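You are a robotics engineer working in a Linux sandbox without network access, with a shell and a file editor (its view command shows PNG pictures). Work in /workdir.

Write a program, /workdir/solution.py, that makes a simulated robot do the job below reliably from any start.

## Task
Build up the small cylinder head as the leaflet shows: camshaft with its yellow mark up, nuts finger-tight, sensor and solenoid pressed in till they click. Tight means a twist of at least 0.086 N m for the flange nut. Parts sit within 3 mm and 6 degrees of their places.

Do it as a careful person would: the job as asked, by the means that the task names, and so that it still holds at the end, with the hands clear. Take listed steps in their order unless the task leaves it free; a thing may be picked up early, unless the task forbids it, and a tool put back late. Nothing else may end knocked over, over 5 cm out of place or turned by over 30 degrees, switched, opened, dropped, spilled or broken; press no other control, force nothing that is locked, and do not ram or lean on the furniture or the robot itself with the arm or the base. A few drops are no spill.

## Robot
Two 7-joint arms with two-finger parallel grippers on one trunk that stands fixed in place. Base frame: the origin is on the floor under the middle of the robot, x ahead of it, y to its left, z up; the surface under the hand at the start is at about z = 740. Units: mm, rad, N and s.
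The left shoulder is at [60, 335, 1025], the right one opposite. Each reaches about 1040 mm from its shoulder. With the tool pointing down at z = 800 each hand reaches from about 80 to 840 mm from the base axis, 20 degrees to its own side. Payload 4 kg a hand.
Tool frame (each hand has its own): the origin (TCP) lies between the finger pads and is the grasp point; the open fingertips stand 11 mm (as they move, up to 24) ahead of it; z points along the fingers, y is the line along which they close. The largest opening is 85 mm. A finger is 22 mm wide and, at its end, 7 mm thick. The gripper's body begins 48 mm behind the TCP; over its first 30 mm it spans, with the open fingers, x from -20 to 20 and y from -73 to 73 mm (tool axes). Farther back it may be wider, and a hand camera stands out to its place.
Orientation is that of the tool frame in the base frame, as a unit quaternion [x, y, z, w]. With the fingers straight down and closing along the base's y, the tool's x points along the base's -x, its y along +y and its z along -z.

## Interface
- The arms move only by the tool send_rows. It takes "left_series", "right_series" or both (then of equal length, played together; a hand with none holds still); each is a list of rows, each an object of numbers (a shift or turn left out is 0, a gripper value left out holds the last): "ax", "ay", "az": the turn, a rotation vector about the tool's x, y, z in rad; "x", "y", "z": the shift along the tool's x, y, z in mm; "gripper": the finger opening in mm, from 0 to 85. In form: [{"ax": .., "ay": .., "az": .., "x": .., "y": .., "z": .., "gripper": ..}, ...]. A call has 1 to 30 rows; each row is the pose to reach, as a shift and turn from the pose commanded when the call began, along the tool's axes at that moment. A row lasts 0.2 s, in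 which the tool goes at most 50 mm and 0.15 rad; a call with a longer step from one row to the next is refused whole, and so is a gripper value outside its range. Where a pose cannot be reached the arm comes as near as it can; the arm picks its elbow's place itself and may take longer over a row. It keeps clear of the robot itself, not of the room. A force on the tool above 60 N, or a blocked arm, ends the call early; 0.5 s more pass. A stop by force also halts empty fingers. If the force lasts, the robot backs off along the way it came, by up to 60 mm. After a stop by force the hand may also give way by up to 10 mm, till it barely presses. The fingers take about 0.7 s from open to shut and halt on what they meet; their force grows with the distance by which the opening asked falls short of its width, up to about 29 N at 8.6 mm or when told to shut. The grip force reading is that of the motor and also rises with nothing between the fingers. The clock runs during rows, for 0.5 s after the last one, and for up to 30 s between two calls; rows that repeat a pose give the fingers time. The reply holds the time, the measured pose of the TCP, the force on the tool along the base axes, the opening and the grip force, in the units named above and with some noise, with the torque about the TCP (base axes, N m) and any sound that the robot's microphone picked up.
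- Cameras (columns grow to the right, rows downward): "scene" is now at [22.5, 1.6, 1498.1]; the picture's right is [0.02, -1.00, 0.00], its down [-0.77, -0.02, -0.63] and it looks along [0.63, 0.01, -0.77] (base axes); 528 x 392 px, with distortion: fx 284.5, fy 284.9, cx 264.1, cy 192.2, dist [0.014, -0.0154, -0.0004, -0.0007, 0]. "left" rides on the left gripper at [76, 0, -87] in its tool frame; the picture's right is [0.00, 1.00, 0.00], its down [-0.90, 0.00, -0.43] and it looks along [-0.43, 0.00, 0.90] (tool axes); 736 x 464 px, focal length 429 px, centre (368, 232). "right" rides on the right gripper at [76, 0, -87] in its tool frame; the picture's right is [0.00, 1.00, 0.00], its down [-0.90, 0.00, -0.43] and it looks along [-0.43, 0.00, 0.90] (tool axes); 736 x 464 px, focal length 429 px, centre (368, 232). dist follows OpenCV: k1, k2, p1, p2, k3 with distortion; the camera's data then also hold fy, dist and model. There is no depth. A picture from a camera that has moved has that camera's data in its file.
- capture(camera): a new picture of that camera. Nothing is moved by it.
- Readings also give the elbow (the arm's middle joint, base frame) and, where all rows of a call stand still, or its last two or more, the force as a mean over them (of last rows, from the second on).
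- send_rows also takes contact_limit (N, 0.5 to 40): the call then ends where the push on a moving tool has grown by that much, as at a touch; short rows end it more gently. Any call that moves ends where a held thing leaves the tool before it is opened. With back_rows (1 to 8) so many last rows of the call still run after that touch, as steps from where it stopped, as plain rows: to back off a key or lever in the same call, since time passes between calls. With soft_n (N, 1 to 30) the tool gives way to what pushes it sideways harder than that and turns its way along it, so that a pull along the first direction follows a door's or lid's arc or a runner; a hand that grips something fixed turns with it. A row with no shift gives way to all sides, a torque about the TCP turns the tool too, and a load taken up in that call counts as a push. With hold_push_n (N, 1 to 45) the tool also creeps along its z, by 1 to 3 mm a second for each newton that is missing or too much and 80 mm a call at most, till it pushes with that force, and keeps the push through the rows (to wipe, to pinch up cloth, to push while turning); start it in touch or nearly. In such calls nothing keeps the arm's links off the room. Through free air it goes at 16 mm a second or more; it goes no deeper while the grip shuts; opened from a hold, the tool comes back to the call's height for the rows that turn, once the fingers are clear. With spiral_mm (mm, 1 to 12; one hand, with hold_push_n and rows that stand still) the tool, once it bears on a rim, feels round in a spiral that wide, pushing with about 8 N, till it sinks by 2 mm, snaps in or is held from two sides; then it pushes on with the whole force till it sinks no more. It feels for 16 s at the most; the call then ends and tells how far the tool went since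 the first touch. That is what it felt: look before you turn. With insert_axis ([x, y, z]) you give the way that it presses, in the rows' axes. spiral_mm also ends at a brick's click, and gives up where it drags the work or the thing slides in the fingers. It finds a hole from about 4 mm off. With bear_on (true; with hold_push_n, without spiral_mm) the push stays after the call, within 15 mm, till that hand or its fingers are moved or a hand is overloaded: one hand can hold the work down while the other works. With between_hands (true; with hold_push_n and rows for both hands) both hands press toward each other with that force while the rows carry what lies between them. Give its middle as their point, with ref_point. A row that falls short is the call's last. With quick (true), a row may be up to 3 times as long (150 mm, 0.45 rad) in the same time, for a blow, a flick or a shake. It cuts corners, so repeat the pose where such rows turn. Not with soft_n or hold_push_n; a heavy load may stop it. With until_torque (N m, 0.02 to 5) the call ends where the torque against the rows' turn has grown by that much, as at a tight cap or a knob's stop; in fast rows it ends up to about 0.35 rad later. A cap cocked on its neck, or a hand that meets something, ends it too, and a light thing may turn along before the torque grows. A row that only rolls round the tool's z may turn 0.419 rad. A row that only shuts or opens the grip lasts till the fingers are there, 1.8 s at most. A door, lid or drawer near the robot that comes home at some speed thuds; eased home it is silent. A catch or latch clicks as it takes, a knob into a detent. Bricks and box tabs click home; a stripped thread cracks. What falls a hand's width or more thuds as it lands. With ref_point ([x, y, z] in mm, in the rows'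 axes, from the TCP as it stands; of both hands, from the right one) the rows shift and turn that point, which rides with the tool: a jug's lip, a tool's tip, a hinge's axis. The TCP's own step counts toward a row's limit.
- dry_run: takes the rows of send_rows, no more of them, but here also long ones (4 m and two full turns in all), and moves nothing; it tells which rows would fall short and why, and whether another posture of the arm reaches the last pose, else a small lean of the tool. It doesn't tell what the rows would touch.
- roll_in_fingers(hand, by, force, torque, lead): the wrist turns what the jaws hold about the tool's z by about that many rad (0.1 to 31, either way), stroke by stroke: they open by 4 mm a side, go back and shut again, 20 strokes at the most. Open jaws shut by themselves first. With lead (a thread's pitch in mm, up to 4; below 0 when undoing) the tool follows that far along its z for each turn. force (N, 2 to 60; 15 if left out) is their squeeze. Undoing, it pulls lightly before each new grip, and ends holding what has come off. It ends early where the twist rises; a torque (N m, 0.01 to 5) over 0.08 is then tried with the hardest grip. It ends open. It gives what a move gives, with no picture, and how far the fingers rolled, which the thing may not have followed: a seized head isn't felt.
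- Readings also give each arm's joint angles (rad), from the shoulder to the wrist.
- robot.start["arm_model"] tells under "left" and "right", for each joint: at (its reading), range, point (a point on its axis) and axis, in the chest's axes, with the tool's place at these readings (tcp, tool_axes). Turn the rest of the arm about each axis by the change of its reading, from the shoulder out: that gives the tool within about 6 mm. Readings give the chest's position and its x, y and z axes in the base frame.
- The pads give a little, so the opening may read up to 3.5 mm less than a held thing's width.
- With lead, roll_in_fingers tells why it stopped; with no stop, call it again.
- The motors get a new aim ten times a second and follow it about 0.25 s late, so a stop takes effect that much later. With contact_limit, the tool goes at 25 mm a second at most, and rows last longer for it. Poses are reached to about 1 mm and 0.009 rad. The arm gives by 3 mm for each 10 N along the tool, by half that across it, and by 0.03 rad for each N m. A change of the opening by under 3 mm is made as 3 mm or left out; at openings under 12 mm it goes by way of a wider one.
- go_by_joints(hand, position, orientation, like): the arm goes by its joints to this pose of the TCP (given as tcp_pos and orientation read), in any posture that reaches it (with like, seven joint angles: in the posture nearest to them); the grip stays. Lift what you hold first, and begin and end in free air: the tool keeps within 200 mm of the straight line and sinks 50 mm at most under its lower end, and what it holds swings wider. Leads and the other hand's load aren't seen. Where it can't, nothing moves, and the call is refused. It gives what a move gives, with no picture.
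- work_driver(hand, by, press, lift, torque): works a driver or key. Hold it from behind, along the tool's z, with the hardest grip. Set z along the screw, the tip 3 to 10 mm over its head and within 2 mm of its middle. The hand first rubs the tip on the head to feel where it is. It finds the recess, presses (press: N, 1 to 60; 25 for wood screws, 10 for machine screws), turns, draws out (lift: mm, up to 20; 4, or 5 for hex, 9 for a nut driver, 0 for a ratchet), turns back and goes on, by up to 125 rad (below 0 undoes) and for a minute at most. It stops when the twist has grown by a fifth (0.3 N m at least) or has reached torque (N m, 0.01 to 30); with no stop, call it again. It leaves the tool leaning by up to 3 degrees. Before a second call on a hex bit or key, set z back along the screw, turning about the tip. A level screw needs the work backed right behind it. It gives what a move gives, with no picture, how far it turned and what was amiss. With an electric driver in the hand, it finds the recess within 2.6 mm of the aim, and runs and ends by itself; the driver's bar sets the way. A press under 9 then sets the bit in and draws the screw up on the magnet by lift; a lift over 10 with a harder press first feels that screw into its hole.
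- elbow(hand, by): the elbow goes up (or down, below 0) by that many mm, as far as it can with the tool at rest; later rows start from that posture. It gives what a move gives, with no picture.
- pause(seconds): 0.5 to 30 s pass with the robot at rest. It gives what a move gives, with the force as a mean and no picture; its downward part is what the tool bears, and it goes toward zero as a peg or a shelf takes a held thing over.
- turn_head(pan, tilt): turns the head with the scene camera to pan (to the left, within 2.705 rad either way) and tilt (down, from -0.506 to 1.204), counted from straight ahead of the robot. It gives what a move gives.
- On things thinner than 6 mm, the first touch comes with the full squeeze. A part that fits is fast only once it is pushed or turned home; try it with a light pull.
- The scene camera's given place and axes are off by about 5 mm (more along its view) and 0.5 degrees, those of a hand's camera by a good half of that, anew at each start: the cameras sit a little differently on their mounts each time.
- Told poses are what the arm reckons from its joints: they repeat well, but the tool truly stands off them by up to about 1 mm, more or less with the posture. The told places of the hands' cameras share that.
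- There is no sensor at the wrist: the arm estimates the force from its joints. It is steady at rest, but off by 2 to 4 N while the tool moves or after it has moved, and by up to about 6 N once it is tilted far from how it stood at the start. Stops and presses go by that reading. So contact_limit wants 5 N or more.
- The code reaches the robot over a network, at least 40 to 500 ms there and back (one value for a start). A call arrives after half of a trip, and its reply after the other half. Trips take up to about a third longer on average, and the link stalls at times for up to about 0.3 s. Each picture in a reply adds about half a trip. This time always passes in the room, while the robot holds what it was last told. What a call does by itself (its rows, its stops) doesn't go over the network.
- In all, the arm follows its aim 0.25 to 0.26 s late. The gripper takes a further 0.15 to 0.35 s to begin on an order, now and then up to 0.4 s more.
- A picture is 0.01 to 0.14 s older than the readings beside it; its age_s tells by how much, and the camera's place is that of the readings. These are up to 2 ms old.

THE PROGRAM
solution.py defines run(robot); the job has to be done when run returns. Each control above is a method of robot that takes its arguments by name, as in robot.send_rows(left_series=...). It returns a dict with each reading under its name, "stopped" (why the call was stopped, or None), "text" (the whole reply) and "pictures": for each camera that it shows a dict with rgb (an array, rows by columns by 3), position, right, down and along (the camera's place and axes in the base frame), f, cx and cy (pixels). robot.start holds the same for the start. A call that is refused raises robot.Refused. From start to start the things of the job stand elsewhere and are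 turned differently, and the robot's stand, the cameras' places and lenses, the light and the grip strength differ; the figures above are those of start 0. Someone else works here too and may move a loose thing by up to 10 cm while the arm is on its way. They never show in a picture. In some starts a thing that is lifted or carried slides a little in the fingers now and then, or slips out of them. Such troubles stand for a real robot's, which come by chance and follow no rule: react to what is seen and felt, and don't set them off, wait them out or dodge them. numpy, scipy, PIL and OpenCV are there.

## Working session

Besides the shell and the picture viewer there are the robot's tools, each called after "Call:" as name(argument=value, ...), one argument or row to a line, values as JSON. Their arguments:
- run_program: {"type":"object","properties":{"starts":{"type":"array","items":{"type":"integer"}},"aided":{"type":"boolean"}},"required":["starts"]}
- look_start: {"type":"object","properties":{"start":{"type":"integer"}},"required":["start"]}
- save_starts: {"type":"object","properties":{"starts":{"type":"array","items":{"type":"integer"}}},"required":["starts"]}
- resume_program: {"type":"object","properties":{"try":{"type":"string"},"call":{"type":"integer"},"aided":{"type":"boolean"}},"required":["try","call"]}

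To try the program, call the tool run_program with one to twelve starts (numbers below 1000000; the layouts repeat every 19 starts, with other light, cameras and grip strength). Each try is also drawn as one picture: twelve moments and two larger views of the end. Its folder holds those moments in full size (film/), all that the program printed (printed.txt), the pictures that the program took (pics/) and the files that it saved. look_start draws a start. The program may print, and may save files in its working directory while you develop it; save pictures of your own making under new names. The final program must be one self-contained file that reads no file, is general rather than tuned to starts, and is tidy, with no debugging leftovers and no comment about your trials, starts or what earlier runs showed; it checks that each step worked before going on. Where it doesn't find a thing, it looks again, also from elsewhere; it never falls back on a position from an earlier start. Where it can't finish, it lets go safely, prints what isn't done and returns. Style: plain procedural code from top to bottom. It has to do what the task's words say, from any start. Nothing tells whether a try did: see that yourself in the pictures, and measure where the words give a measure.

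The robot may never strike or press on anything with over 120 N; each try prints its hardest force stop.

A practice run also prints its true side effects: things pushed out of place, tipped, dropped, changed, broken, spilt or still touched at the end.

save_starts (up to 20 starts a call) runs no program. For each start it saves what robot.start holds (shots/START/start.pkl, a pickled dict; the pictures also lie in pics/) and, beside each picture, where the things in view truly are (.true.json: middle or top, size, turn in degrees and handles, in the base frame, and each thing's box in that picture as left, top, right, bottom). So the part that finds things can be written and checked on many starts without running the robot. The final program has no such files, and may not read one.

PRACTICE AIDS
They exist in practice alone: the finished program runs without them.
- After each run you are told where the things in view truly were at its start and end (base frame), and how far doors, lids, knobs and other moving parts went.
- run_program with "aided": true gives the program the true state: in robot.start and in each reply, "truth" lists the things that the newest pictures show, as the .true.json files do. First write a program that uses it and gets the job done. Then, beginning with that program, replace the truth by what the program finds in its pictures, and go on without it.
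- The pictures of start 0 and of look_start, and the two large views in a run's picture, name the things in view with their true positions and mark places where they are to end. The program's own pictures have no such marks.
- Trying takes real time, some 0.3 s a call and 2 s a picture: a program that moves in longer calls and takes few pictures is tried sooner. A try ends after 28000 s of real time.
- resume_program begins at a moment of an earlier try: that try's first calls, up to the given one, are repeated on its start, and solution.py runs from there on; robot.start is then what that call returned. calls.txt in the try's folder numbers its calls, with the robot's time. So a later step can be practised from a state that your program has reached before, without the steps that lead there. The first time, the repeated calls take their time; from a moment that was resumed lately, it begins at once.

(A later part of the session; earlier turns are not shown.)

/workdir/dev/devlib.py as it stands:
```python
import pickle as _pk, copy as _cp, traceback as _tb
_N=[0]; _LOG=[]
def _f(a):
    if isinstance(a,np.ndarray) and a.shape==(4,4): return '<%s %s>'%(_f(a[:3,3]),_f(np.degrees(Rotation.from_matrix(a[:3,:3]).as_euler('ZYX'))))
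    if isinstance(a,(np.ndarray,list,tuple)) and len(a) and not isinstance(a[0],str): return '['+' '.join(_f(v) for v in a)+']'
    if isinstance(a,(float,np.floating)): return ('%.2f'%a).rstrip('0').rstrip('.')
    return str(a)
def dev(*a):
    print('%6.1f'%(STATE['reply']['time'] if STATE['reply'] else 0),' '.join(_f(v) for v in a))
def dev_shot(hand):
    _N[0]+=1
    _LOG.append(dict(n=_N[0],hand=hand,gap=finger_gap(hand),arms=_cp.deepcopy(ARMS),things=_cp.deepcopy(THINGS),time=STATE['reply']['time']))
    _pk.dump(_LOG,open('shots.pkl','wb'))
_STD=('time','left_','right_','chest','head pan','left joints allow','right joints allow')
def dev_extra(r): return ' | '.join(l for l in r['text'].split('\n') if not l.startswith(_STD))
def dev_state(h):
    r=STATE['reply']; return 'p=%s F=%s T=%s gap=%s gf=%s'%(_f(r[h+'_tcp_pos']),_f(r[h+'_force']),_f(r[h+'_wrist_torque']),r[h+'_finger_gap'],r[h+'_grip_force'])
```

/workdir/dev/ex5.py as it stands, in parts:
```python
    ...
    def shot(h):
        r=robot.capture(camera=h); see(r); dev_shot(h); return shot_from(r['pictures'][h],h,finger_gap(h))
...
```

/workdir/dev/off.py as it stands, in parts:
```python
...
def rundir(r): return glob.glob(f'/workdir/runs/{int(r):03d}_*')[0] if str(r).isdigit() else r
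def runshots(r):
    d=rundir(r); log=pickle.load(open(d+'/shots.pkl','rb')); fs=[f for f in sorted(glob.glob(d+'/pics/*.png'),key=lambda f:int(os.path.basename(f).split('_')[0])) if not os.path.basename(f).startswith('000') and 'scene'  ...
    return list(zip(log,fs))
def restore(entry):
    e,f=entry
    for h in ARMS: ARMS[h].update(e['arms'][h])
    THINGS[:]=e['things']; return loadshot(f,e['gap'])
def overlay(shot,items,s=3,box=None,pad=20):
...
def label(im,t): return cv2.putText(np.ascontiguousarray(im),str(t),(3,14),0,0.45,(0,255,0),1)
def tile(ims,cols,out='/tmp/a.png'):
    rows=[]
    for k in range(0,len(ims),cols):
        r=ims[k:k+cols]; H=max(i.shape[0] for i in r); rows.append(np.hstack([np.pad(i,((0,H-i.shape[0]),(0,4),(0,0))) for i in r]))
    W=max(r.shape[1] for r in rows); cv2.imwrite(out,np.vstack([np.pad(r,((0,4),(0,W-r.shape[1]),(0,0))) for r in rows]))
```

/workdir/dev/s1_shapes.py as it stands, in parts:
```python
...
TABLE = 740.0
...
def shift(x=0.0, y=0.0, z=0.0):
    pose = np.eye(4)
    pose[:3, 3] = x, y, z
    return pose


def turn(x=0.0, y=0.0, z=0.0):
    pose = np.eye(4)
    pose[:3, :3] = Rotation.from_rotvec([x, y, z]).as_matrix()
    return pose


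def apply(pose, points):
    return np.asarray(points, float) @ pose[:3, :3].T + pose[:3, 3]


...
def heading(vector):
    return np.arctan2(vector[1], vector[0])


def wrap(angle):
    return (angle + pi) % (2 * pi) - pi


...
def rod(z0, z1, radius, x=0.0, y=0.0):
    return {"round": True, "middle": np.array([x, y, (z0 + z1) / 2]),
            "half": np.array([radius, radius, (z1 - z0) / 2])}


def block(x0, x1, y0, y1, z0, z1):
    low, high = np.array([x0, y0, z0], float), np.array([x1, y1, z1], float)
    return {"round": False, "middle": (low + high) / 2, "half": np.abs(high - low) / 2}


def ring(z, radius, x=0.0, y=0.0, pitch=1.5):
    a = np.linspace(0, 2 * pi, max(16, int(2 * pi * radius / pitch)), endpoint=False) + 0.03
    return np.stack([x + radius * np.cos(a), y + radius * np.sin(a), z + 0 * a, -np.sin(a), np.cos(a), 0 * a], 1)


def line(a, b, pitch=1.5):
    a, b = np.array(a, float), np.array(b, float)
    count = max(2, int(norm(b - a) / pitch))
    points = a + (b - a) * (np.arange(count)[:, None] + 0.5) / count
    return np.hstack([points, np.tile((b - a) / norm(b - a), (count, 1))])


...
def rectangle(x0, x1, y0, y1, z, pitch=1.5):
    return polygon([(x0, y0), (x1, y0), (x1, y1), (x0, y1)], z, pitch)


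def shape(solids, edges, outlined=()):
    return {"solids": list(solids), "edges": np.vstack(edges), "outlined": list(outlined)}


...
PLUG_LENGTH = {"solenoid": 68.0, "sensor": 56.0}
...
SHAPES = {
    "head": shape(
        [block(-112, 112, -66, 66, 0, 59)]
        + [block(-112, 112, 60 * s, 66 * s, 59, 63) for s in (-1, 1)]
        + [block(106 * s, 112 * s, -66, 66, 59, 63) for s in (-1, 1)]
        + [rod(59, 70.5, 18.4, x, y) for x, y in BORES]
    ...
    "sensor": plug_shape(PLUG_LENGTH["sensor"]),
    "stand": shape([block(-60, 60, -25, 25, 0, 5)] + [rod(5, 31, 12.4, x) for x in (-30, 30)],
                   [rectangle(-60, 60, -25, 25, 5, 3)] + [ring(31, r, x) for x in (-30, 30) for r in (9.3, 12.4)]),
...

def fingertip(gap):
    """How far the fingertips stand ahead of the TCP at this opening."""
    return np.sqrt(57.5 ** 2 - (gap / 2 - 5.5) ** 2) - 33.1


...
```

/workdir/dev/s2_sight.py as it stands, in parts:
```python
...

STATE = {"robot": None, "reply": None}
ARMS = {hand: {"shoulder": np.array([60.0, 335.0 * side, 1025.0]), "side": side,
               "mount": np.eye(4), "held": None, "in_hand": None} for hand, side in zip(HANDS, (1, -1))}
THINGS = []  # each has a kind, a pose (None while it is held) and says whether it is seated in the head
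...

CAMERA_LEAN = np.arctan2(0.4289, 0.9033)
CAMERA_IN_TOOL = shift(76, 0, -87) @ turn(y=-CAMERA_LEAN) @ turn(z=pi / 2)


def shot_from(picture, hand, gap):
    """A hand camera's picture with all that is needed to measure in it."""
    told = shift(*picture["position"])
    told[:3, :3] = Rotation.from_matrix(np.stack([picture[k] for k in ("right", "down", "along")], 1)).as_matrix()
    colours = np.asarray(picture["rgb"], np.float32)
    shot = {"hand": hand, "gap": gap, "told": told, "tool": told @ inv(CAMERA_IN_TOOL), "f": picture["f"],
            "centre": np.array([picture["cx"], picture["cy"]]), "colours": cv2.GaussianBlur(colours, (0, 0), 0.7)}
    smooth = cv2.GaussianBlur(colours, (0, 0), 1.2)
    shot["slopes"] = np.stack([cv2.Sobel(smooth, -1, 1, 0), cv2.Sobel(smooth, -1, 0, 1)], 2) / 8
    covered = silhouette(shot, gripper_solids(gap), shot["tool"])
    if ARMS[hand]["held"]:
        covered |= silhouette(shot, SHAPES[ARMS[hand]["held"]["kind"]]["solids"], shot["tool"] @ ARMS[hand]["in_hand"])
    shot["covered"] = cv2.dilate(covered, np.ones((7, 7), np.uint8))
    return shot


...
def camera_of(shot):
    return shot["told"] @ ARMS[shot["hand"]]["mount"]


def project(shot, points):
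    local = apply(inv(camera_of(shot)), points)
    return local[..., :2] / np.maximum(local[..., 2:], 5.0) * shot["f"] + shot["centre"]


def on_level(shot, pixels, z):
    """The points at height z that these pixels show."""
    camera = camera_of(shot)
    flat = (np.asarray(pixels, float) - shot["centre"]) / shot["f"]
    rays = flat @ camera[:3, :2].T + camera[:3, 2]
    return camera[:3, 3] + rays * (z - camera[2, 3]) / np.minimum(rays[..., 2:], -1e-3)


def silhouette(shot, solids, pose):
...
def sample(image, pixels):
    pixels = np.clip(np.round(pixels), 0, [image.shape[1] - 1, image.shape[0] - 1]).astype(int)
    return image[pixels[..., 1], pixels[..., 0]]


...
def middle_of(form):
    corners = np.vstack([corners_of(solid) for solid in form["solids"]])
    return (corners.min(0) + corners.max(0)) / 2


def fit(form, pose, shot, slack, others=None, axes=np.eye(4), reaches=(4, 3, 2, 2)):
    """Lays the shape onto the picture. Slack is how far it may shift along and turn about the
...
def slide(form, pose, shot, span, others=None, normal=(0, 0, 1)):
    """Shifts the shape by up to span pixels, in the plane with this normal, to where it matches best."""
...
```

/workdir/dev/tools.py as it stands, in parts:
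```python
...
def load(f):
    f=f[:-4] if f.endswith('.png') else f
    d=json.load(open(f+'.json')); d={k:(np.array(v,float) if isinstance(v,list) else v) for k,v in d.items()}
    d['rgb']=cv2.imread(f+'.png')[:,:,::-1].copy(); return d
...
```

View /tmp/a.png

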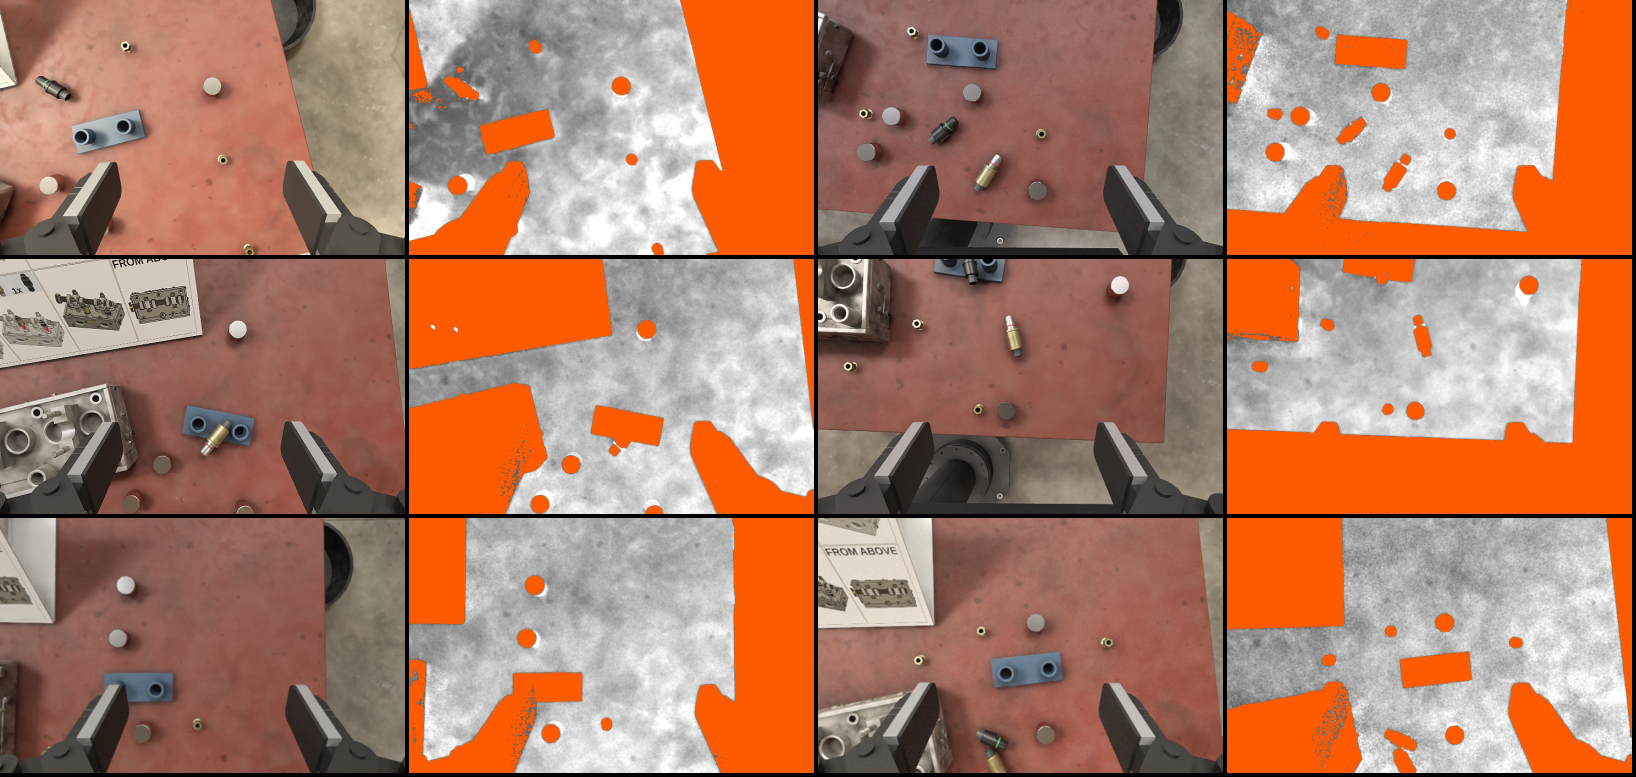

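```bash
cd /workdir/dev; python3 - <<'E'
s=open('s2_sight.py').read()
s=s.replace('''"tool": told @ inv(CAMERA_IN_TOOL), "f"''','''"tool": told @ inv(ARMS[hand]["camera"]), "f"''')
s=s.replace('''"mount": np.eye(4), "held"''','''"camera": CAMERA_IN_TOOL, "mount": np.eye(4), "held"''')
cam='''CAMERA_LEAN = np.arctan2(0.4289, 0.9033)
CAMERA_IN_TOOL = shift(76, 0, -87) @ turn(y=-CAMERA_LEAN) @ turn(z=pi / 2)
'''
s=s.replace(cam+'\n\n','')
s=s.replace('STATE = {',cam+'\nSTATE = {')
s=s.replace('''def shot_from(picture, hand, gap):
    """A hand camera's picture with all that is needed to measure in it."""
    told = shift(*picture["position"])
    told[:3, :3] = Rotation.from_matrix(np.stack([picture[k] for k in ("right", "down", "along")], 1)).as_matrix()
''','''def told_place(picture):
    told = shift(*picture["position"])
    told[:3, :3] = Rotation.from_matrix(np.stack([picture[k] for k in ("right", "down", "along")], 1)).as_matrix()
    return told


def shot_from(picture, hand, gap):
    """A hand camera's picture with all that is needed to measure in it."""
    told = told_place(picture)
''')
open('s2_sight.py','w').write(s)
s=open('off.py').read()
s+='''
def truthof(r): return pickle.load(open(rundir(r)+'/truth.pkl','rb'))
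KIND={'small cylinder head':'head','bucket tappet':'tappet','short camshaft':'camshaft','camshaft bearing cap':'cap','flange nut':'nut','cam sensor':'sensor','oil solenoid':'solenoid','sensor stand':'stand','camshaft rest':'rest','leaflet':'leaflet'}
'''
open('off.py','w').write(s)
E
cat > /tmp/t1.py <<'E'
import sys; sys.path.insert(0,'/workdir/dev')
from off import *
for r in sorted(glob.glob('/workdir/runs/00[78]*')):
    print([ (t['centre'],t['size'],t['yaw'],t['tilt']) for t in truthof(r) if t['name']=='leaflet'])
ims=[]
r='/workdir/runs/008_start31'; S=runshots(r); T=truthof(r)
t=[t for t in T if t['name']=='leaflet'][0]; P=shift(*t['centre'][:2],TABLE)@turn(z=np.radians(t['yaw']))
c=[(-210,-127,2),(210,-127,2),(210,127,218),(-210,127,218)]
L=shape([],[line(a,b,6) for a,b in zip(c,np.roll(c,-1,0))])
for k in (0,4):
    s=restore(S[k]); ims.append(overlay(s,[(L,P,None)],1,box=(0,0,736,464)))
t=[t for t in T if t['name']=='sensor stand'][0]; P=shift(*t['centre'][:2],TABLE)@turn(z=np.radians(t['yaw']))
s=restore(S[9]); ims.append(overlay(s,[('stand',P,None)],4))
t=[t for t in T if t['name']=='camshaft rest'][0]; P=shift(*t['centre'][:2],TABLE)@turn(z=np.radians(t['yaw']))
R=shape([],[rectangle(-85,85,-35,35,10,3)]+[rectangle(x-6,x+6,y-6,y+6,46) for x in (-55,55) for y in (-24,24)])
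s=restore(S[4]); ims.append(overlay(s,[(R,P,None)],3))
tile(ims,2)
E
python3 /tmp/t1.py
```

```text
[([840.0, 283.0, 849.0], [420.0, 254.0, 218.0], -77.0, 0)]
[([797.0, 45.0, 849.0], [420.0, 254.0, 218.0], -90.0, 0)]
[([871.0, -44.0, 849.0], [420.0, 254.0, 218.0], -81.0, 0)]
[([871.0, 27.0, 849.0], [420.0, 254.0, 218.0], -92.0, 0)]
[([903.0, 27.0, 849.0], [420.0, 254.0, 218.0], -100.0, 0)]
[([861.0, 200.0, 849.0], [420.0, 254.0, 218.0], -91.0, 0)]
[([862.0, -37.0, 849.0], [420.0, 254.0, 218.0], -105.0, 0)]
[([845.0, 91.0, 849.0], [420.0, 254.0, 218.0], -88.0, 0)]
```

View /tmp/a.png

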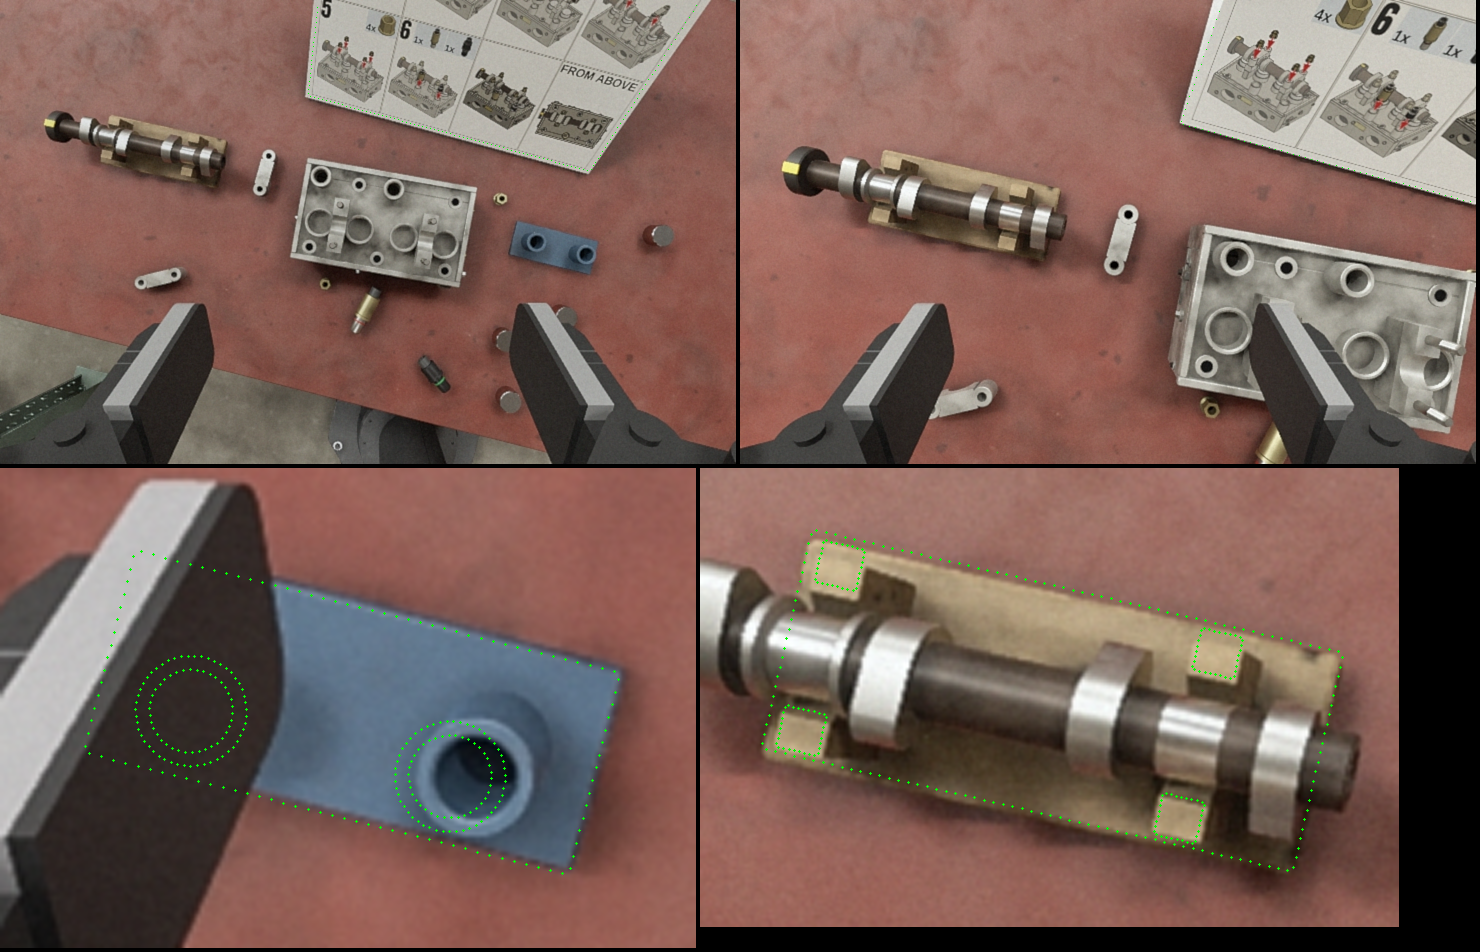

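```bash
cd /workdir/dev; python3 - <<'E'
s=open('s1_shapes.py').read()
i=s.index('    "stand": shape(');j=s.index('def fingertip')
s=s[:i]+'''    "stand": shape([block(-60, 60, -25, 25, 0, 6)] + [rod(6, 31, 12.6, x) for x in (-35, 35)],
                   [rectangle(-60, 60, -25, 25, 6, 3)] + [ring(31, r, x) for x in (-35, 35) for r in (9, 12.6)]),
    "rest": shape([block(-85, 85, -35, 35, 0, 8)]
                  + [block(x - 6, x + 6, y - 6, y + 6, 8, 46) for x in (-55, 55) for y in (-24, 24)],
                  [rectangle(-85, 85, -35, 35, 8, 3)]),
    # The leaflet's frame lies in the middle of its lower edge; it leans back towards its y.
    "leaflet": shape(
        [block(-210, 210, y, 254, 0, min(1.07 * y + 14, 218)) for y in range(0, 200, 10)],
        [line([-210, 0, 2], [210, 0, 2], 4)] + [line([x, 0, 2], [x, 202, 218], 4) for x in (-210, 210)]),
}


'''+s[j:]
open('s1_shapes.py','w').write(s)
E
cat > /tmp/t1.py <<'E'
import sys; sys.path.insert(0,'/workdir/dev')
from off import *
ims=[]
r='/workdir/runs/008_start31'; S=runshots(r); T=truthof(r)
t=[t for t in T if t['name']=='leaflet'][0]; P=shift(*t['centre'][:2],TABLE)@turn(z=np.radians(t['yaw']))@shift(y=-127)
L=dict(SHAPES['leaflet'],solids=[block(-200,200,100,200,0,10)])
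for k in (0,9):
    s=restore(S[k]); p,sc=fit(L,P,s,(5,5,1,.001,.001,.02),None); dev(inv(P)@p,sc); ims.append(overlay(s,[(L,p,None)],1,box=(0,0,736,464)))
for rr,k in (('008_start35',9),('008_start26',9)):
    r='/workdir/runs/'+rr; S=runshots(r); T=truthof(r)
    t=[t for t in T if t['name']=='sensor stand'][0]; P=shift(*t['centre'][:2],TABLE)@turn(z=np.radians(t['yaw']))
    s=restore(S[k]); p,sc=fit(SHAPES['stand'],P,s,(5,5,1,.001,.001,.02),[]); dev(inv(P)@p,sc); ims.append(overlay(s,[('stand',p,None)],4))
tile(ims,2)
# colour statistics
import collections
st=collections.defaultdict(list)
for r in sorted(glob.glob('/workdir/runs/00[78]*')):
    S=runshots(r); T=truthof(r)
    for k in (4,5,9,10):
        s=restore(S[k]); c=np.log(s['colours']+12); f=np.dstack([c[...,0]-c[...,1],c[...,1]-c[...,2],c[...,1]]); q=f[...,0]-f[...,1]
        tab=np.median(f[q>0.12],0); st['table'].append(tab)
        for t in T:
            kind=KIND[t['name']]; P=shift(*t['centre'])@turn(z=np.radians(t['yaw']))
            pts={'tappet':ring(12,8),'nut':ring(5,5.6),'cap':ring(10,6),'solenoid':ring(8,6),'sensor':ring(8,6),'stand':line([-55,20,-10],[55,20,-10]),'rest':line([-30,28,-15],[30,28,-15]),'head':ring(0,50),'camshaft':line([-80,0,8],[80,0,8])}.get(kind)
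            if pts is None: continue
            px=project(s,apply(P,pts[:,:3]))
            if (px<5).any() or (px>[730,458]).any() or sample(s['covered'],px).any(): continue
            st[kind].append(sample(f,px).mean(0)-tab)
for k,v in st.items():
    v=np.array(v); dev(k,len(v),'min',v.min(0),'med',np.median(v,0),'max',v.max(0))
E
python3 /tmp/t1.py
```

```text
   0.0 <[-2.96 -3.76 -0.15] [-0.23 -0 -0]> 0.83
   0.0 <[0.21 -0.47 -0] [-0.36 0 -0]> 0.83
   0.0 <[-0.43 0.8 -0.08] [-0.33 -0 0]> 0.71
   0.0 <[0.23 -0.07 -0.03] [-0.07 0 -0]> 0.67
   0.0 table 32 min [0.31 0.06 4.61] med [0.39 0.1 4.7] max [0.45 0.17 4.96]
   0.0 tappet 44 min [-0.41 -0.15 -0.25] med [-0.34 -0.05 0.36] max [-0.16 0.13 0.89]
   0.0 nut 39 min [-0.4 -0.05 -0.43] med [-0.29 0.15 0.38] max [-0.13 0.27 0.86]
   0.0 sensor 11 min [-0.35 -0.08 -0.67] med [-0.34 -0.05 -0.35] max [-0.3 -0.05 -0.09]
   0.0 head 2 min [-0.36 -0.03 0.15] med [-0.32 -0.03 0.25] max [-0.29 -0.03 0.34]
   0.0 camshaft 6 min [-0.34 -0.07 -0.06] med [-0.3 -0.03 0.12] max [-0.28 0 0.48]
   0.0 cap 23 min [-0.38 -0.09 0.42] med [-0.35 -0.05 0.6] max [-0.31 -0.02 0.83]
   0.0 solenoid 10 min [-0.35 0.1 0] med [-0.3 0.16 0.47] max [-0.18 0.2 0.72]
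   0.0 rest 9 min [-0.32 -0.04 -0.07] med [-0.23 0.11 0.33] max [-0.21 0.15 0.5]
   0.0 stand 8 min [-0.59 -0.24 0.12] med [-0.56 -0.23 0.18] max [-0.44 -0.17 0.34]
```

View /tmp/a.png

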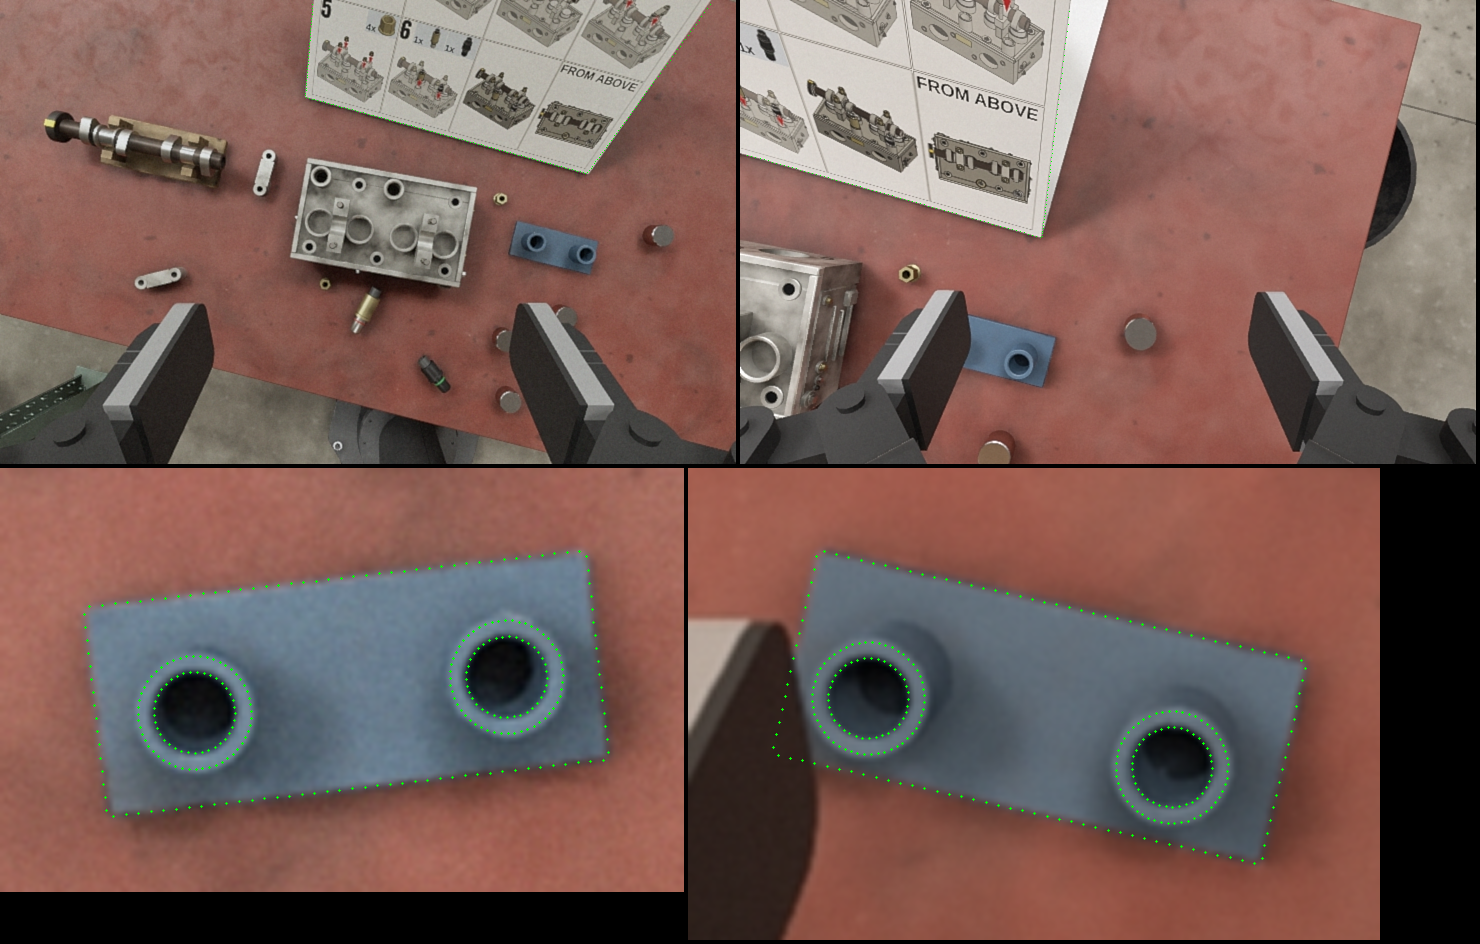

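```bash
cd /workdir/dev; python3 - <<'E'
s=open('s1_shapes.py').read()
s=s.replace("[block(-210, 210, y, 254, 0, min(1.07 * y + 14, 218)) for y in range(0, 200, 10)]","[block(-210, 210, y, 254, 0, 1.08 * y) for y in range(2, 203, 5)]")
open('s1_shapes.py','w').write(s)
E
cat > s3_find.py <<'E'
# ---------------------------------------------------------------- finding the things

COUNTS = {"head": 1, "leaflet": 1, "stand": 1, "rest": 1, "camshaft": 1,
          "solenoid": 1, "sensor": 1, "cap": 2, "tappet": 4, "nut": 4}
ON_REST = shift(z=45) @ turn(y=pi / 2) @ turn(z=pi)


def outline(length, width, corner, z, offset):
    """Points round a rounded rectangle, offset outwards."""
    points = rectangle(-length / 2, length / 2, -width / 2, width / 2, z, (length + width) / 14)[:, :3]
    core = np.clip(points, [corner - length / 2, corner - width / 2, z], [length / 2 - corner, width / 2 - corner, z])
    return core + (points - core) / norm(points - core, axis=1, keepdims=True) * (corner + offset)


def lying(kind, pose, length, width, corner, z, turns):
    """One way for a thing to lie: its pose, and the patch that it then covers as seen from above."""
    margin = 2 + width / 16
    return {"kind": kind, "pose": pose, "z": z, "width": width, "turns": turns,
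            "yaws": [0.0] if length == width else np.arange(0, pi, pi / np.ceil(pi * length / 3 / margin)),
            "inside": np.vstack([outline(length, width, corner, z, -margin),
                                 outline(length - width / 2, width / 2, corner / 2, z, -margin / 2)]),
            "outside": outline(length, width, corner, z, 1 + margin)}


def lying_plug(kind):
    length = PLUG_LENGTH[kind]
    pose = shift(24 - length / 2, 0, 12.4) @ turn(y=pi / 2 + 1 / (length - 36)) @ shift(z=-24)
    return lying(kind, pose, length, 22, 11, 12, (0, pi))


def leaning_leaflet():
    def along_edges(margin):
        corners = np.array([(-210, 130), (-210, 0), (210, 0), (210, 130)]) + margin * np.array([(-1, 0), (-1, -1), (1, -1), (1, 0)])
        points = np.vstack([line([*a, 0], [*b, 0], 22) for a, b in zip(corners, corners[1:])])
        return np.stack([points[:, 0], points[:, 1] - 40, 1.08 * np.maximum(points[:, 1], 0)], 1)
    return {"kind": "leaflet", "pose": shift(y=-40), "z": 43, "width": 150, "turns": (0,),
            "yaws": np.arange(0, 2 * pi, 0.07), "inside": along_edges(-14), "outside": along_edges(14)}


WAYS = [lying("head", np.eye(4), 224, 132, 16, 63, (0, pi)), leaning_leaflet(),
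        lying("stand", np.eye(4), 120, 50, 8, 6, (0,)), lying("rest", np.eye(4), 170, 70, 10, 8, (0,)),
        lying_plug("solenoid"), lying_plug("sensor"), lying("cap", turn(z=pi / 2), 66, 18, 9, 19, (0,)),
        lying("tappet", np.eye(4), 30, 30, 15, 24, (0,)), lying("nut", np.eye(4), 17, 17, 8.5, 8, (0,))]


def tints(shot):
    """Maps of what is not the red table, and of how blue, yellow and light it is beside the table."""
    if "thing" not in shot:
        red, green, blue = np.log(shot["colours"] + 12).transpose(2, 0, 1)
        redness = red - 2 * green + blue
        table = redness > min(0.12, np.percentile(redness, 95))
        level = max(0.2, np.median(redness[table]))
        shot["yellow"], shot["light"] = (m - np.median(m[table]) for m in (green - blue, green))
        shot["blue"] = np.clip((blue - red - np.median((blue - red)[table]) - 0.5) / 0.15, 0, 1)
        shot["thing"] = np.clip((0.62 - redness / level) / 0.35, 0, 1) * (1 - shot["blue"])
    return shot


def placed(but=None):
    return [thing for thing in THINGS if thing["pose"] is not None and thing is not but]


def shown_at(shot, points, covered):
    pixels = project(shot, points)
    rows, columns = covered.shape
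    return pixels, (pixels > 0).all(-1) & (pixels < [columns, rows]).all(-1) & (sample(covered, pixels) == 0)


def patches(way, shot, covered):
    """Where the picture shows a patch like this one, as poses on the table, the likeliest first."""
    strength = tints(shot)["blue" if way["kind"] == "stand" else "thing"]
    scale = shot["f"] / (camera_of(shot)[2, 3] - TABLE - way["z"])
    stride = max(2, int(scale * (1 + way["width"] / 16)))
    around = cv2.blur(strength, (1 + int(0.9 * way["width"] * scale),) * 2)
    wider = cv2.blur(strength, (1 + int(2.2 * way["width"] * scale),) * 2)
    rows, columns = np.nonzero(((around > 0.35) & (wider < 0.9) & (covered == 0))[::stride, ::stride])
    if not len(rows):
        return []
    places = on_level(shot, np.stack([columns, rows], 1) * stride, TABLE + way["z"]) - [0, 0, way["z"]]
    contrasts = []
    for yaw in way["yaws"]:
        means = []
        for points in (way["inside"], way["outside"]):
            pixels, shown = shown_at(shot, places[:, None] + apply(turn(z=yaw), points), covered)
            means.append((sample(strength, pixels) * shown).sum(1) / np.maximum(shown.sum(1), 1))
            means[0] = means[0] * (shown.mean(1) > 0.6)
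        contrasts.append(means[0] - means[1])
    best, yaws, found = np.max(contrasts, 0), np.array(way["yaws"])[np.argmax(contrasts, 0)], []
    while best.max() > 0.45 and len(found) < COUNTS[way["kind"]] + 2:
        k = best.argmax()
        found.append((shift(*places[k]) @ turn(z=yaws[k]), best[k]))
        best[norm(places - places[k], axis=1) < way["width"]] = 0
    return found


def floor_at(point):
    """How high a part lies here: on the table, or on the plate of the stand or the rest."""
    for thing in placed():
        plate = SHAPES[thing["kind"]]["solids"][0]
        if thing["kind"] in ("stand", "rest") and (np.abs(apply(inv(thing["pose"]), point)) < plate["half"])[:2].all():
            return 2 * plate["half"][2]
    return 0.0


def measure(kind, pose, shot, others, span):
    """Fits a loose thing to the picture, searching by span mm. Gives its pose and how well it fits."""
    form = SHAPES[kind]
    pixels = span * shot["f"] / norm(camera_of(shot)[:3, 3] - pose[:3, 3])
    pose = slide(form, pose, shot, pixels, others)[0]
    tilt = 0.03 if kind in PLUG_LENGTH else 0.003
    turns = (-0.35, 0, 0.35) if kind == "nut" else (0,)
    return max((fit(form, pose @ turn(z=a), shot, (4, 4, 0.7, tilt, tilt, 0.15), others) for a in turns), key=lambda f: f[1])


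def has_its_colour(kind, pose, shot):
    if kind not in ("solenoid", "sensor", "cap"):
        return True
    pixels = project(shot, apply(pose, line([0, -12, 20], [0, 12, 20])[:, :3] if kind == "cap" else ring(35, 6)[:, :3]))
    yellow, light = (sample(tints(shot)[name], pixels).mean() for name in ("yellow", "light"))
    return kind == ("solenoid" if yellow > 0.05 else "cap" if light > 0.15 else "sensor")


def centre_of(thing):
    return apply(thing["pose"], middle_of(SHAPES[thing["kind"]]))


def detect(shot, kinds):
    """The loose things of these kinds that the picture shows."""
    others = [thing for thing in placed() if thing["kind"] in ("head", "leaflet") and thing["kind"] not in kinds]
    covered, found = shot["covered"].copy(), []
    for thing in others:
        covered |= silhouette(shot, SHAPES[thing["kind"]]["solids"], thing["pose"])
    for way in (way for way in WAYS if way["kind"] in kinds):
        kind = way["kind"]
        for place, contrast in patches(way, shot, covered):
            if way["width"] < 40:
                place = shift(z=floor_at(place[:3, 3])) @ place
            pose, score = max((measure(kind, place @ turn(z=a) @ way["pose"], shot, others, 3 + way["width"] / 12)
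                               for a in way["turns"]), key=lambda f: f[1])
            if score > 0.3 and has_its_colour(kind, pose, shot):
                found.append({"kind": kind, "pose": pose, "seated": False, "score": score, "contrast": contrast, "width": way["width"]})
    return found
E
cat > /tmp/t2.py <<'E'
import sys; sys.path.insert(0,'/workdir/dev')
from off import *
import collections
good=collections.defaultdict(list); bad=collections.defaultdict(list); miss=collections.defaultdict(list)
t0=time.time(); n=0
for r in sorted(glob.glob('/workdir/runs/00[78]*')):
    S=runshots(r); T=truthof(r)
    for k in (0,4,5,9,10):
        s=restore(S[k]); n+=1
        if k==0: kinds=['head','leaflet']; big=[]
        else: kinds=[x for x in COUNTS if x not in ('head','leaflet')]
        THINGS[:]=big
        F=detect(s,kinds); used=set()
        for f in F:
            c=centre_of(f)
            m=[i for i,t in enumerate(T) if KIND[t['name']]==f['kind'] and norm(np.array(t['centre'][:2])-c[:2])<(15 if k==0 else 4)]
            if m:
                good[f['kind']].append((f['score'],f['contrast'],norm(np.array(T[m[0]]['centre'][:2])-c[:2]))); used.add(m[0])
                if k==0: big.append(f); 
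                if f['kind']=='head' and abs(wrap(heading(f['pose'][:3,0])-np.radians(T[m[0]]['yaw'])))>0.05: print('HEAD YAW',r)
            else: bad[f['kind']].append((r[-7:],k,round(f['score'],2),round(float(f['contrast']),2),c[:2].round().tolist()))
        for i,t in enumerate(T):
            if KIND[t['name']] in kinds and i not in used and KIND[t['name']]!='camshaft':
                px,sh=shown_at(s,np.array(t['centre'])+ring(0,12)[:,:3],s['covered'])
                if sh.all(): miss[KIND[t['name']]].append((r[-7:],k,px.mean(0).round().tolist()))
print((time.time()-t0)/n)
for k in COUNTS:
    if good[k]: v=np.array(good[k]); dev(k,len(v),'min',v.min(0),'med',np.median(v,0),'max',v.max(0))
    print('   bad',len(bad[k]),sorted(bad[k],key=lambda b:-b[2]-b[3])[:5]); print('   miss',miss[k])
E
python3 /tmp/t2.py
```

```text
5.514887034893036
   0.0 head 8 min [0.52 1 0.86] med [0.81 1 2.09] max [0.88 1 5.01]
   bad 0 []
   miss []
   0.0 leaflet 8 min [0.7 0.97 0.94] med [0.82 1 2.56] max [0.89 1 6.5]
   bad 12 [('start13', 0, 0.8, 0.95, [568.0, 706.0]), ('_start1', 0, 0.79, 0.95, [213.0, 83.0]), ('start29', 0, 0.7, 0.95, [199.0, 50.0]), ('start35', 0, 0.7, 0.95, [548.0, 710.0]), ('start17', 0, 0.69, 0.95, [196.0, 152.0])]
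   miss []
   0.0 stand 11 min [0.55 0.87 0.25] med [0.65 0.97 0.92] max [0.73 1 1.49]
   bad 1 [('start29', 10, 0.31, 0.69, [617.0, -163.0])]
   miss []
   0.0 rest 4 min [0.59 0.85 0.54] med [0.63 0.88 1.16] max [0.73 0.91 1.91]
   bad 34 [('start26', 4, 0.57, 0.88, [757.0, 344.0]), ('start13', 5, 0.55, 0.85, [506.0, 222.0]), ('start13', 5, 0.7, 0.56, [470.0, 590.0]), ('start13', 5, 0.69, 0.56, [382.0, 579.0]), ('_start5', 5, 0.42, 0.82, [574.0, 402.0])]
   miss [('_start1', 5, [200.0, 73.0]), ('_start5', 5, [226.0, 35.0]), ('start13', 5, [426.0, 116.0]), ('start26', 4, [293.0, 159.0])]
   bad 0 []
   miss []
   0.0 solenoid 12 min [0.34 0.81 0.45] med [0.49 0.9 1.33] max [0.63 0.95 2.93]
   bad 3 [('start13', 10, 0.42, 0.73, [611.0, -299.0]), ('start13', 4, 0.35, 0.72, [774.0, 600.0]), ('start13', 4, 0.31, 0.65, [796.0, 603.0])]
   miss []
   0.0 sensor 10 min [0.37 0.86 0.41] med [0.54 0.94 1.1] max [0.77 0.96 3.04]
   bad 1 [('start17', 10, 0.74, 0.96, [601.0, -186.0])]
   miss [('start17', 10, [278.0, 14.0]), ('start35', 9, [315.0, 403.0])]
   0.0 cap 23 min [0.62 0.67 0.19] med [0.76 1 1.14] max [0.89 1 2.81]
   bad 12 [('start35', 4, 0.55, 0.76, [732.0, 594.0]), ('start35', 5, 0.33, 0.81, [603.0, 149.0]), ('start13', 9, 0.36, 0.76, [732.0, -609.0]), ('start29', 5, 0.48, 0.59, [550.0, 254.0]), ('start35', 9, 0.34, 0.72, [651.0, -608.0])]
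   miss []
   0.0 tappet 44 min [0.42 0.5 0.07] med [0.75 1 1.11] max [0.87 1 3.65]
   bad 37 [('_start1', 5, 0.64, 1.0, [507.0, -41.0]), ('_start1', 4, 0.49, 1.0, [596.0, -14.0]), ('start17', 9, 0.36, 0.84, [595.0, -192.0]), ('start26', 4, 0.36, 0.8, [710.0, 16.0]), ('start17', 4, 0.33, 0.82, [506.0, 232.0])]
   miss [('_start1', 4, [670.0, 335.0]), ('_start1', 5, [705.0, 118.0])]
   0.0 nut 40 min [0.55 0.82 0.03] med [0.79 1 1.11] max [0.92 1 2.43]
   bad 84 [('start26', 4, 0.49, 0.99, [720.0, 40.0]), ('start29', 10, 0.46, 1.0, [557.0, -258.0]), ('start13', 10, 0.43, 0.98, [594.0, -281.0]), ('start13', 9, 0.44, 0.92, [580.0, -278.0]), ('_start5', 10, 0.37, 0.99, [344.0, -228.0])]
   miss [('start29', 10, [358.0, 74.0])]
```

```bash
cd /workdir/dev; python3 - <<'E'
s=open('s3_find.py').read()
s=s.replace('''COUNTS = {"head": 1, "leaflet": 1, "stand": 1, "rest": 1, "camshaft": 1,
          "solenoid": 1, "sensor": 1, "cap": 2, "tappet": 4, "nut": 4}''','''COUNTS = {"head": 1, "leaflet": 1, "stand": 1, "camshaft": 1, "solenoid": 1, "sensor": 1, "cap": 2, "tappet": 4, "nut": 4}''')
s=s.replace('''"z": z, "width": width, "turns": turns,''','''"z": z, "length": length, "width": width, "turns": turns,''')
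s=s.replace('''"z": 43, "width": 150,''','''"z": 43, "length": 200, "width": 150,''')
s=s.replace('''lying("rest", np.eye(4), 170, 70, 10, 8, (0,)),''','''lying("camshaft", ON_REST, 170, 70, 10, 8, (0, pi)),''')
s=s.replace('''* (1 - shot["blue"])
    return shot''','''* (1 - shot["blue"])
        bare = cv2.morphologyEx(np.uint8(redness > 0.5 * level), cv2.MORPH_OPEN, np.ones((9, 9), np.uint8))
        _, labels, sizes, _ = cv2.connectedComponentsWithStats(bare)
        shot["bare"] = bare * (sizes[labels, cv2.CC_STAT_AREA] > 4000)
        shot["table"] = np.zeros_like(bare)
        if shot["bare"].any():
            cv2.fillConvexPoly(shot["table"], cv2.convexHull(cv2.findNonZero(np.uint8(shot["bare"]))), 1)
    return shot''')
s=s.replace('''    rows, columns = np.nonzero(((around > 0.35) & (wider < 0.9) & (covered == 0))[::stride, ::stride])''','''    rows, columns = np.nonzero(((around > 0.45) & (wider < 0.9) & (shot["table"] > covered))[::stride, ::stride])''')
s=s.replace('best.max() > 0.45 and','best.max() > (0.45 if way["length"] == way["width"] else 0.6) and')
i=s.index('def detect(')
s=s[:i]+'''def detect(shot, kinds):
    """The loose things of these kinds that the picture shows."""
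    others = [thing for thing in placed() if thing["kind"] in ("head", "leaflet") and thing["kind"] not in kinds]
    covered, found = shot["covered"].copy(), []
    for thing in others:
        covered |= silhouette(shot, SHAPES[thing["kind"]]["solids"], thing["pose"])
    for way in (way for way in WAYS if way["kind"] in kinds):
        kind = way["kind"]
        for place, contrast in patches(way, shot, covered):
            if sample(covered, project(shot, place[:3, 3] + [0, 0, way["z"]])):
                continue
            if way["width"] < 40:
                place = shift(z=floor_at(place[:3, 3], found + placed())) @ place
            pose, score = max((measure(kind, place @ turn(z=a) @ way["pose"], shot, others, 3 + way["length"] / 14)
                               for a in way["turns"]), key=lambda f: f[1])
            if score * contrast > (0.3 if way["length"] == way["width"] else 0.22) and has_its_colour(kind, pose, shot):
                found.append({"kind": kind, "pose": pose, "seated": False, "score": score, "contrast": contrast})
                if way["pose"] is ON_REST:
                    found.append({"kind": "rest", "pose": pose @ inv(ON_REST), "seated": False, "score": score, "contrast": contrast})
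                for thing in found:
                    if thing["kind"] != "stand":
                        covered |= cv2.dilate(silhouette(shot, SHAPES[thing["kind"]]["solids"], thing["pose"]), None)
    return found
'''
s=s.replace('def floor_at(point):','def floor_at(point, things):').replace('''    for thing in placed():
        plate =''','''    for thing in things:
        plate =''')
open('s3_find.py','w').write(s)
s=open('/tmp/t2.py').read()
s=s.replace(" and KIND[t['name']]!='camshaft'","").replace("<(15 if k==0 else 4)","<(15 if k==0 else 6)").replace("for r in sorted(glob.glob('/workdir/runs/00[78]*')):","for r in sorted(glob.glob('/workdir/runs/00[78]*'))[:int(sys.argv[1])]:")
open('/tmp/t2.py','w').write(s)
E
python3 /tmp/t2.py 8;  python3 -m cProfile -s tottime /tmp/t2.py 1 | grep -A14 tottime | cut -c1-150
```

```text
2.1604979574680327
   0.0 head 8 min [0.52 1 0.86] med [0.81 1 2.09] max [0.88 1 5.01]
   bad 0 []
   miss []
   0.0 leaflet 8 min [0.7 0.97 0.94] med [0.82 1 2.59] max [0.89 1 6.49]
   bad 0 []
   miss []
   0.0 stand 11 min [0.55 0.87 0.24] med [0.65 0.97 0.92] max [0.73 1 1.49]
   bad 0 []
   miss []
   0.0 camshaft 8 min [0.4 0.82 0.47] med [0.62 0.86 1.94] max [0.68 0.91 4.44]
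   bad 0 []
   miss []
   0.0 solenoid 13 min [0.32 0.73 0.05] med [0.5 0.9 1.41] max [0.65 0.95 3.75]
   bad 1 [('start35', 4, 0.38, 0.67, [478.0, 328.0])]
   miss []
   0.0 sensor 12 min [0.37 0.86 0.4] med [0.56 0.95 0.99] max [0.78 0.96 4.5]
   bad 0 []
   miss []
   0.0 cap 23 min [0.62 0.67 0.19] med [0.76 1 1.14] max [0.89 1 2.81]
   bad 0 []
   miss []
   0.0 tappet 46 min [0.42 0.5 0.09] med [0.75 1 1.19] max [0.87 1 4.64]
   bad 1 [('_start5', 4, 0.45, 0.68, [602.0, 465.0])]
   miss []
   0.0 nut 41 min [0.46 0.82 0.03] med [0.78 1 1.14] max [0.92 1 4.28]
   bad 3 [('start29', 5, 0.63, 0.61, [566.0, -74.0]), ('start26', 5, 0.41, 0.81, [612.0, 327.0]), ('start26', 9, 0.44, 0.73, [469.0, -332.0])]
   miss []
   ncalls  tottime  percall  cumtime  percall filename:lineno(function)
    55583    1.982    0.000    1.982    0.000 {method 'reduce' of 'numpy.ufunc' objects}
     2604    0.994    0.000    2.218    0.001 s2_sight.py:122(sample)
     2214    0.970    0.000    1.944    0.001 s2_sight.py:59(project)
     7350    0.883    0.000    0.886    0.000 s1_shapes.py:31(apply)
     3462    0.809    0.000    0.809    0.000 _methods.py:98(_clip)
       30    0.767    0.026    7.127    0.238 s3_find.py:74(patches)
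      807    0.509    0.001    1.015    0.001 s2_sight.py:81(hidden)
     1105    0.410    0.000    4.568    0.004 s3_find.py:68(shown_at)
     3296    0.205    0.000    0.205    0.000 {method 'round' of 'numpy.ndarray' objects}
    13207    0.183    0.000    0.183    0.000 {method 'astype' of 'numpy.ndarray' objects}
      412    0.167    0.000    0.418    0.001 s2_sight.py:136(edge_equations)
       73    0.155    0.002    0.155    0.002 {built-in method numpy._core._multiarray_umath.c_einsum}
     5070    0.113    0.000    0.217    0.000 _linalg.py:557(inv)
     1718    0.113    0.000    0.139    0.000 s1_shapes.py:25(turn)
```

```bash
cd /workdir/dev; cat > /tmp/t1.py <<'E'
import sys; sys.path.insert(0,'/workdir/dev')
from off import *
# rectify the four side walls from the most oblique views
best={}
for r in sorted(glob.glob('/workdir/runs/00[78]*')):
    S=runshots(r); T=truthof(r)
    t=[t for t in T if t['name']=='small cylinder head'][0]; P=shift(*t['centre'][:2],TABLE)@turn(z=np.radians(t['yaw']))
    for k in (4,5,9,10):
        s=restore(S[k]); e=apply(inv(P),camera_of(s)[:3,3])
        for name,c,n in (('+x',(112,0,30),(1,0,0)),('-x',(-112,0,30),(-1,0,0)),('+y',(0,66,30),(0,1,0)),('-y',(0,-66,30),(0,-1,0))):
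            c=np.array(c,float);n=np.array(n,float); a=np.cross([0,0,1],n); L=66 if n[0] else 112
            px,sh=shown_at(s,apply(P,[c+a*u for u in np.linspace(-L,L,9)]),s['covered'])
            d=(e-c)@n/norm(e-c)
            if sh.all():
                if d>best.get(name,(0,))[0]: best[name]=(d,s,P,c,n,a,L,dict(ARMS[s['hand']]))
                if -abs(d-0.03)>best.get(name+'g',(-9,))[0]: best[name+'g']=(-abs(d-0.03),s,P,c,n,a,L,dict(ARMS[s['hand']]))
ims=[]
for name in ('+x','-x','+y','-y'):
  for g in ('','g'):
    if name+g not in best: continue
    d,s,P,c,n,a,L,arm=best[name+g]; ARMS[s['hand']].update(arm)
    u,v=np.meshgrid(np.arange(-120,120,1/3),np.arange(40,-40,-1/3))
    pts=c+u[...,None]*a+v[...,None]*(n if g else np.array([0,0,1.]))
    im=cv2.remap(s['rgb'][...,::-1],project(s,apply(P,pts)).astype(np.float32),None,cv2.INTER_CUBIC)
    for x in range(0,720,60): im[:8,x]=(0,255,0)
    for y in range(0,240,30): im[y,:8]=(0,255,0)
    ims.append(label(im,name+g+' %.2f'%d))
tile(ims,2)
E
python3 /tmp/t1.py
```

```text
(no output)
```

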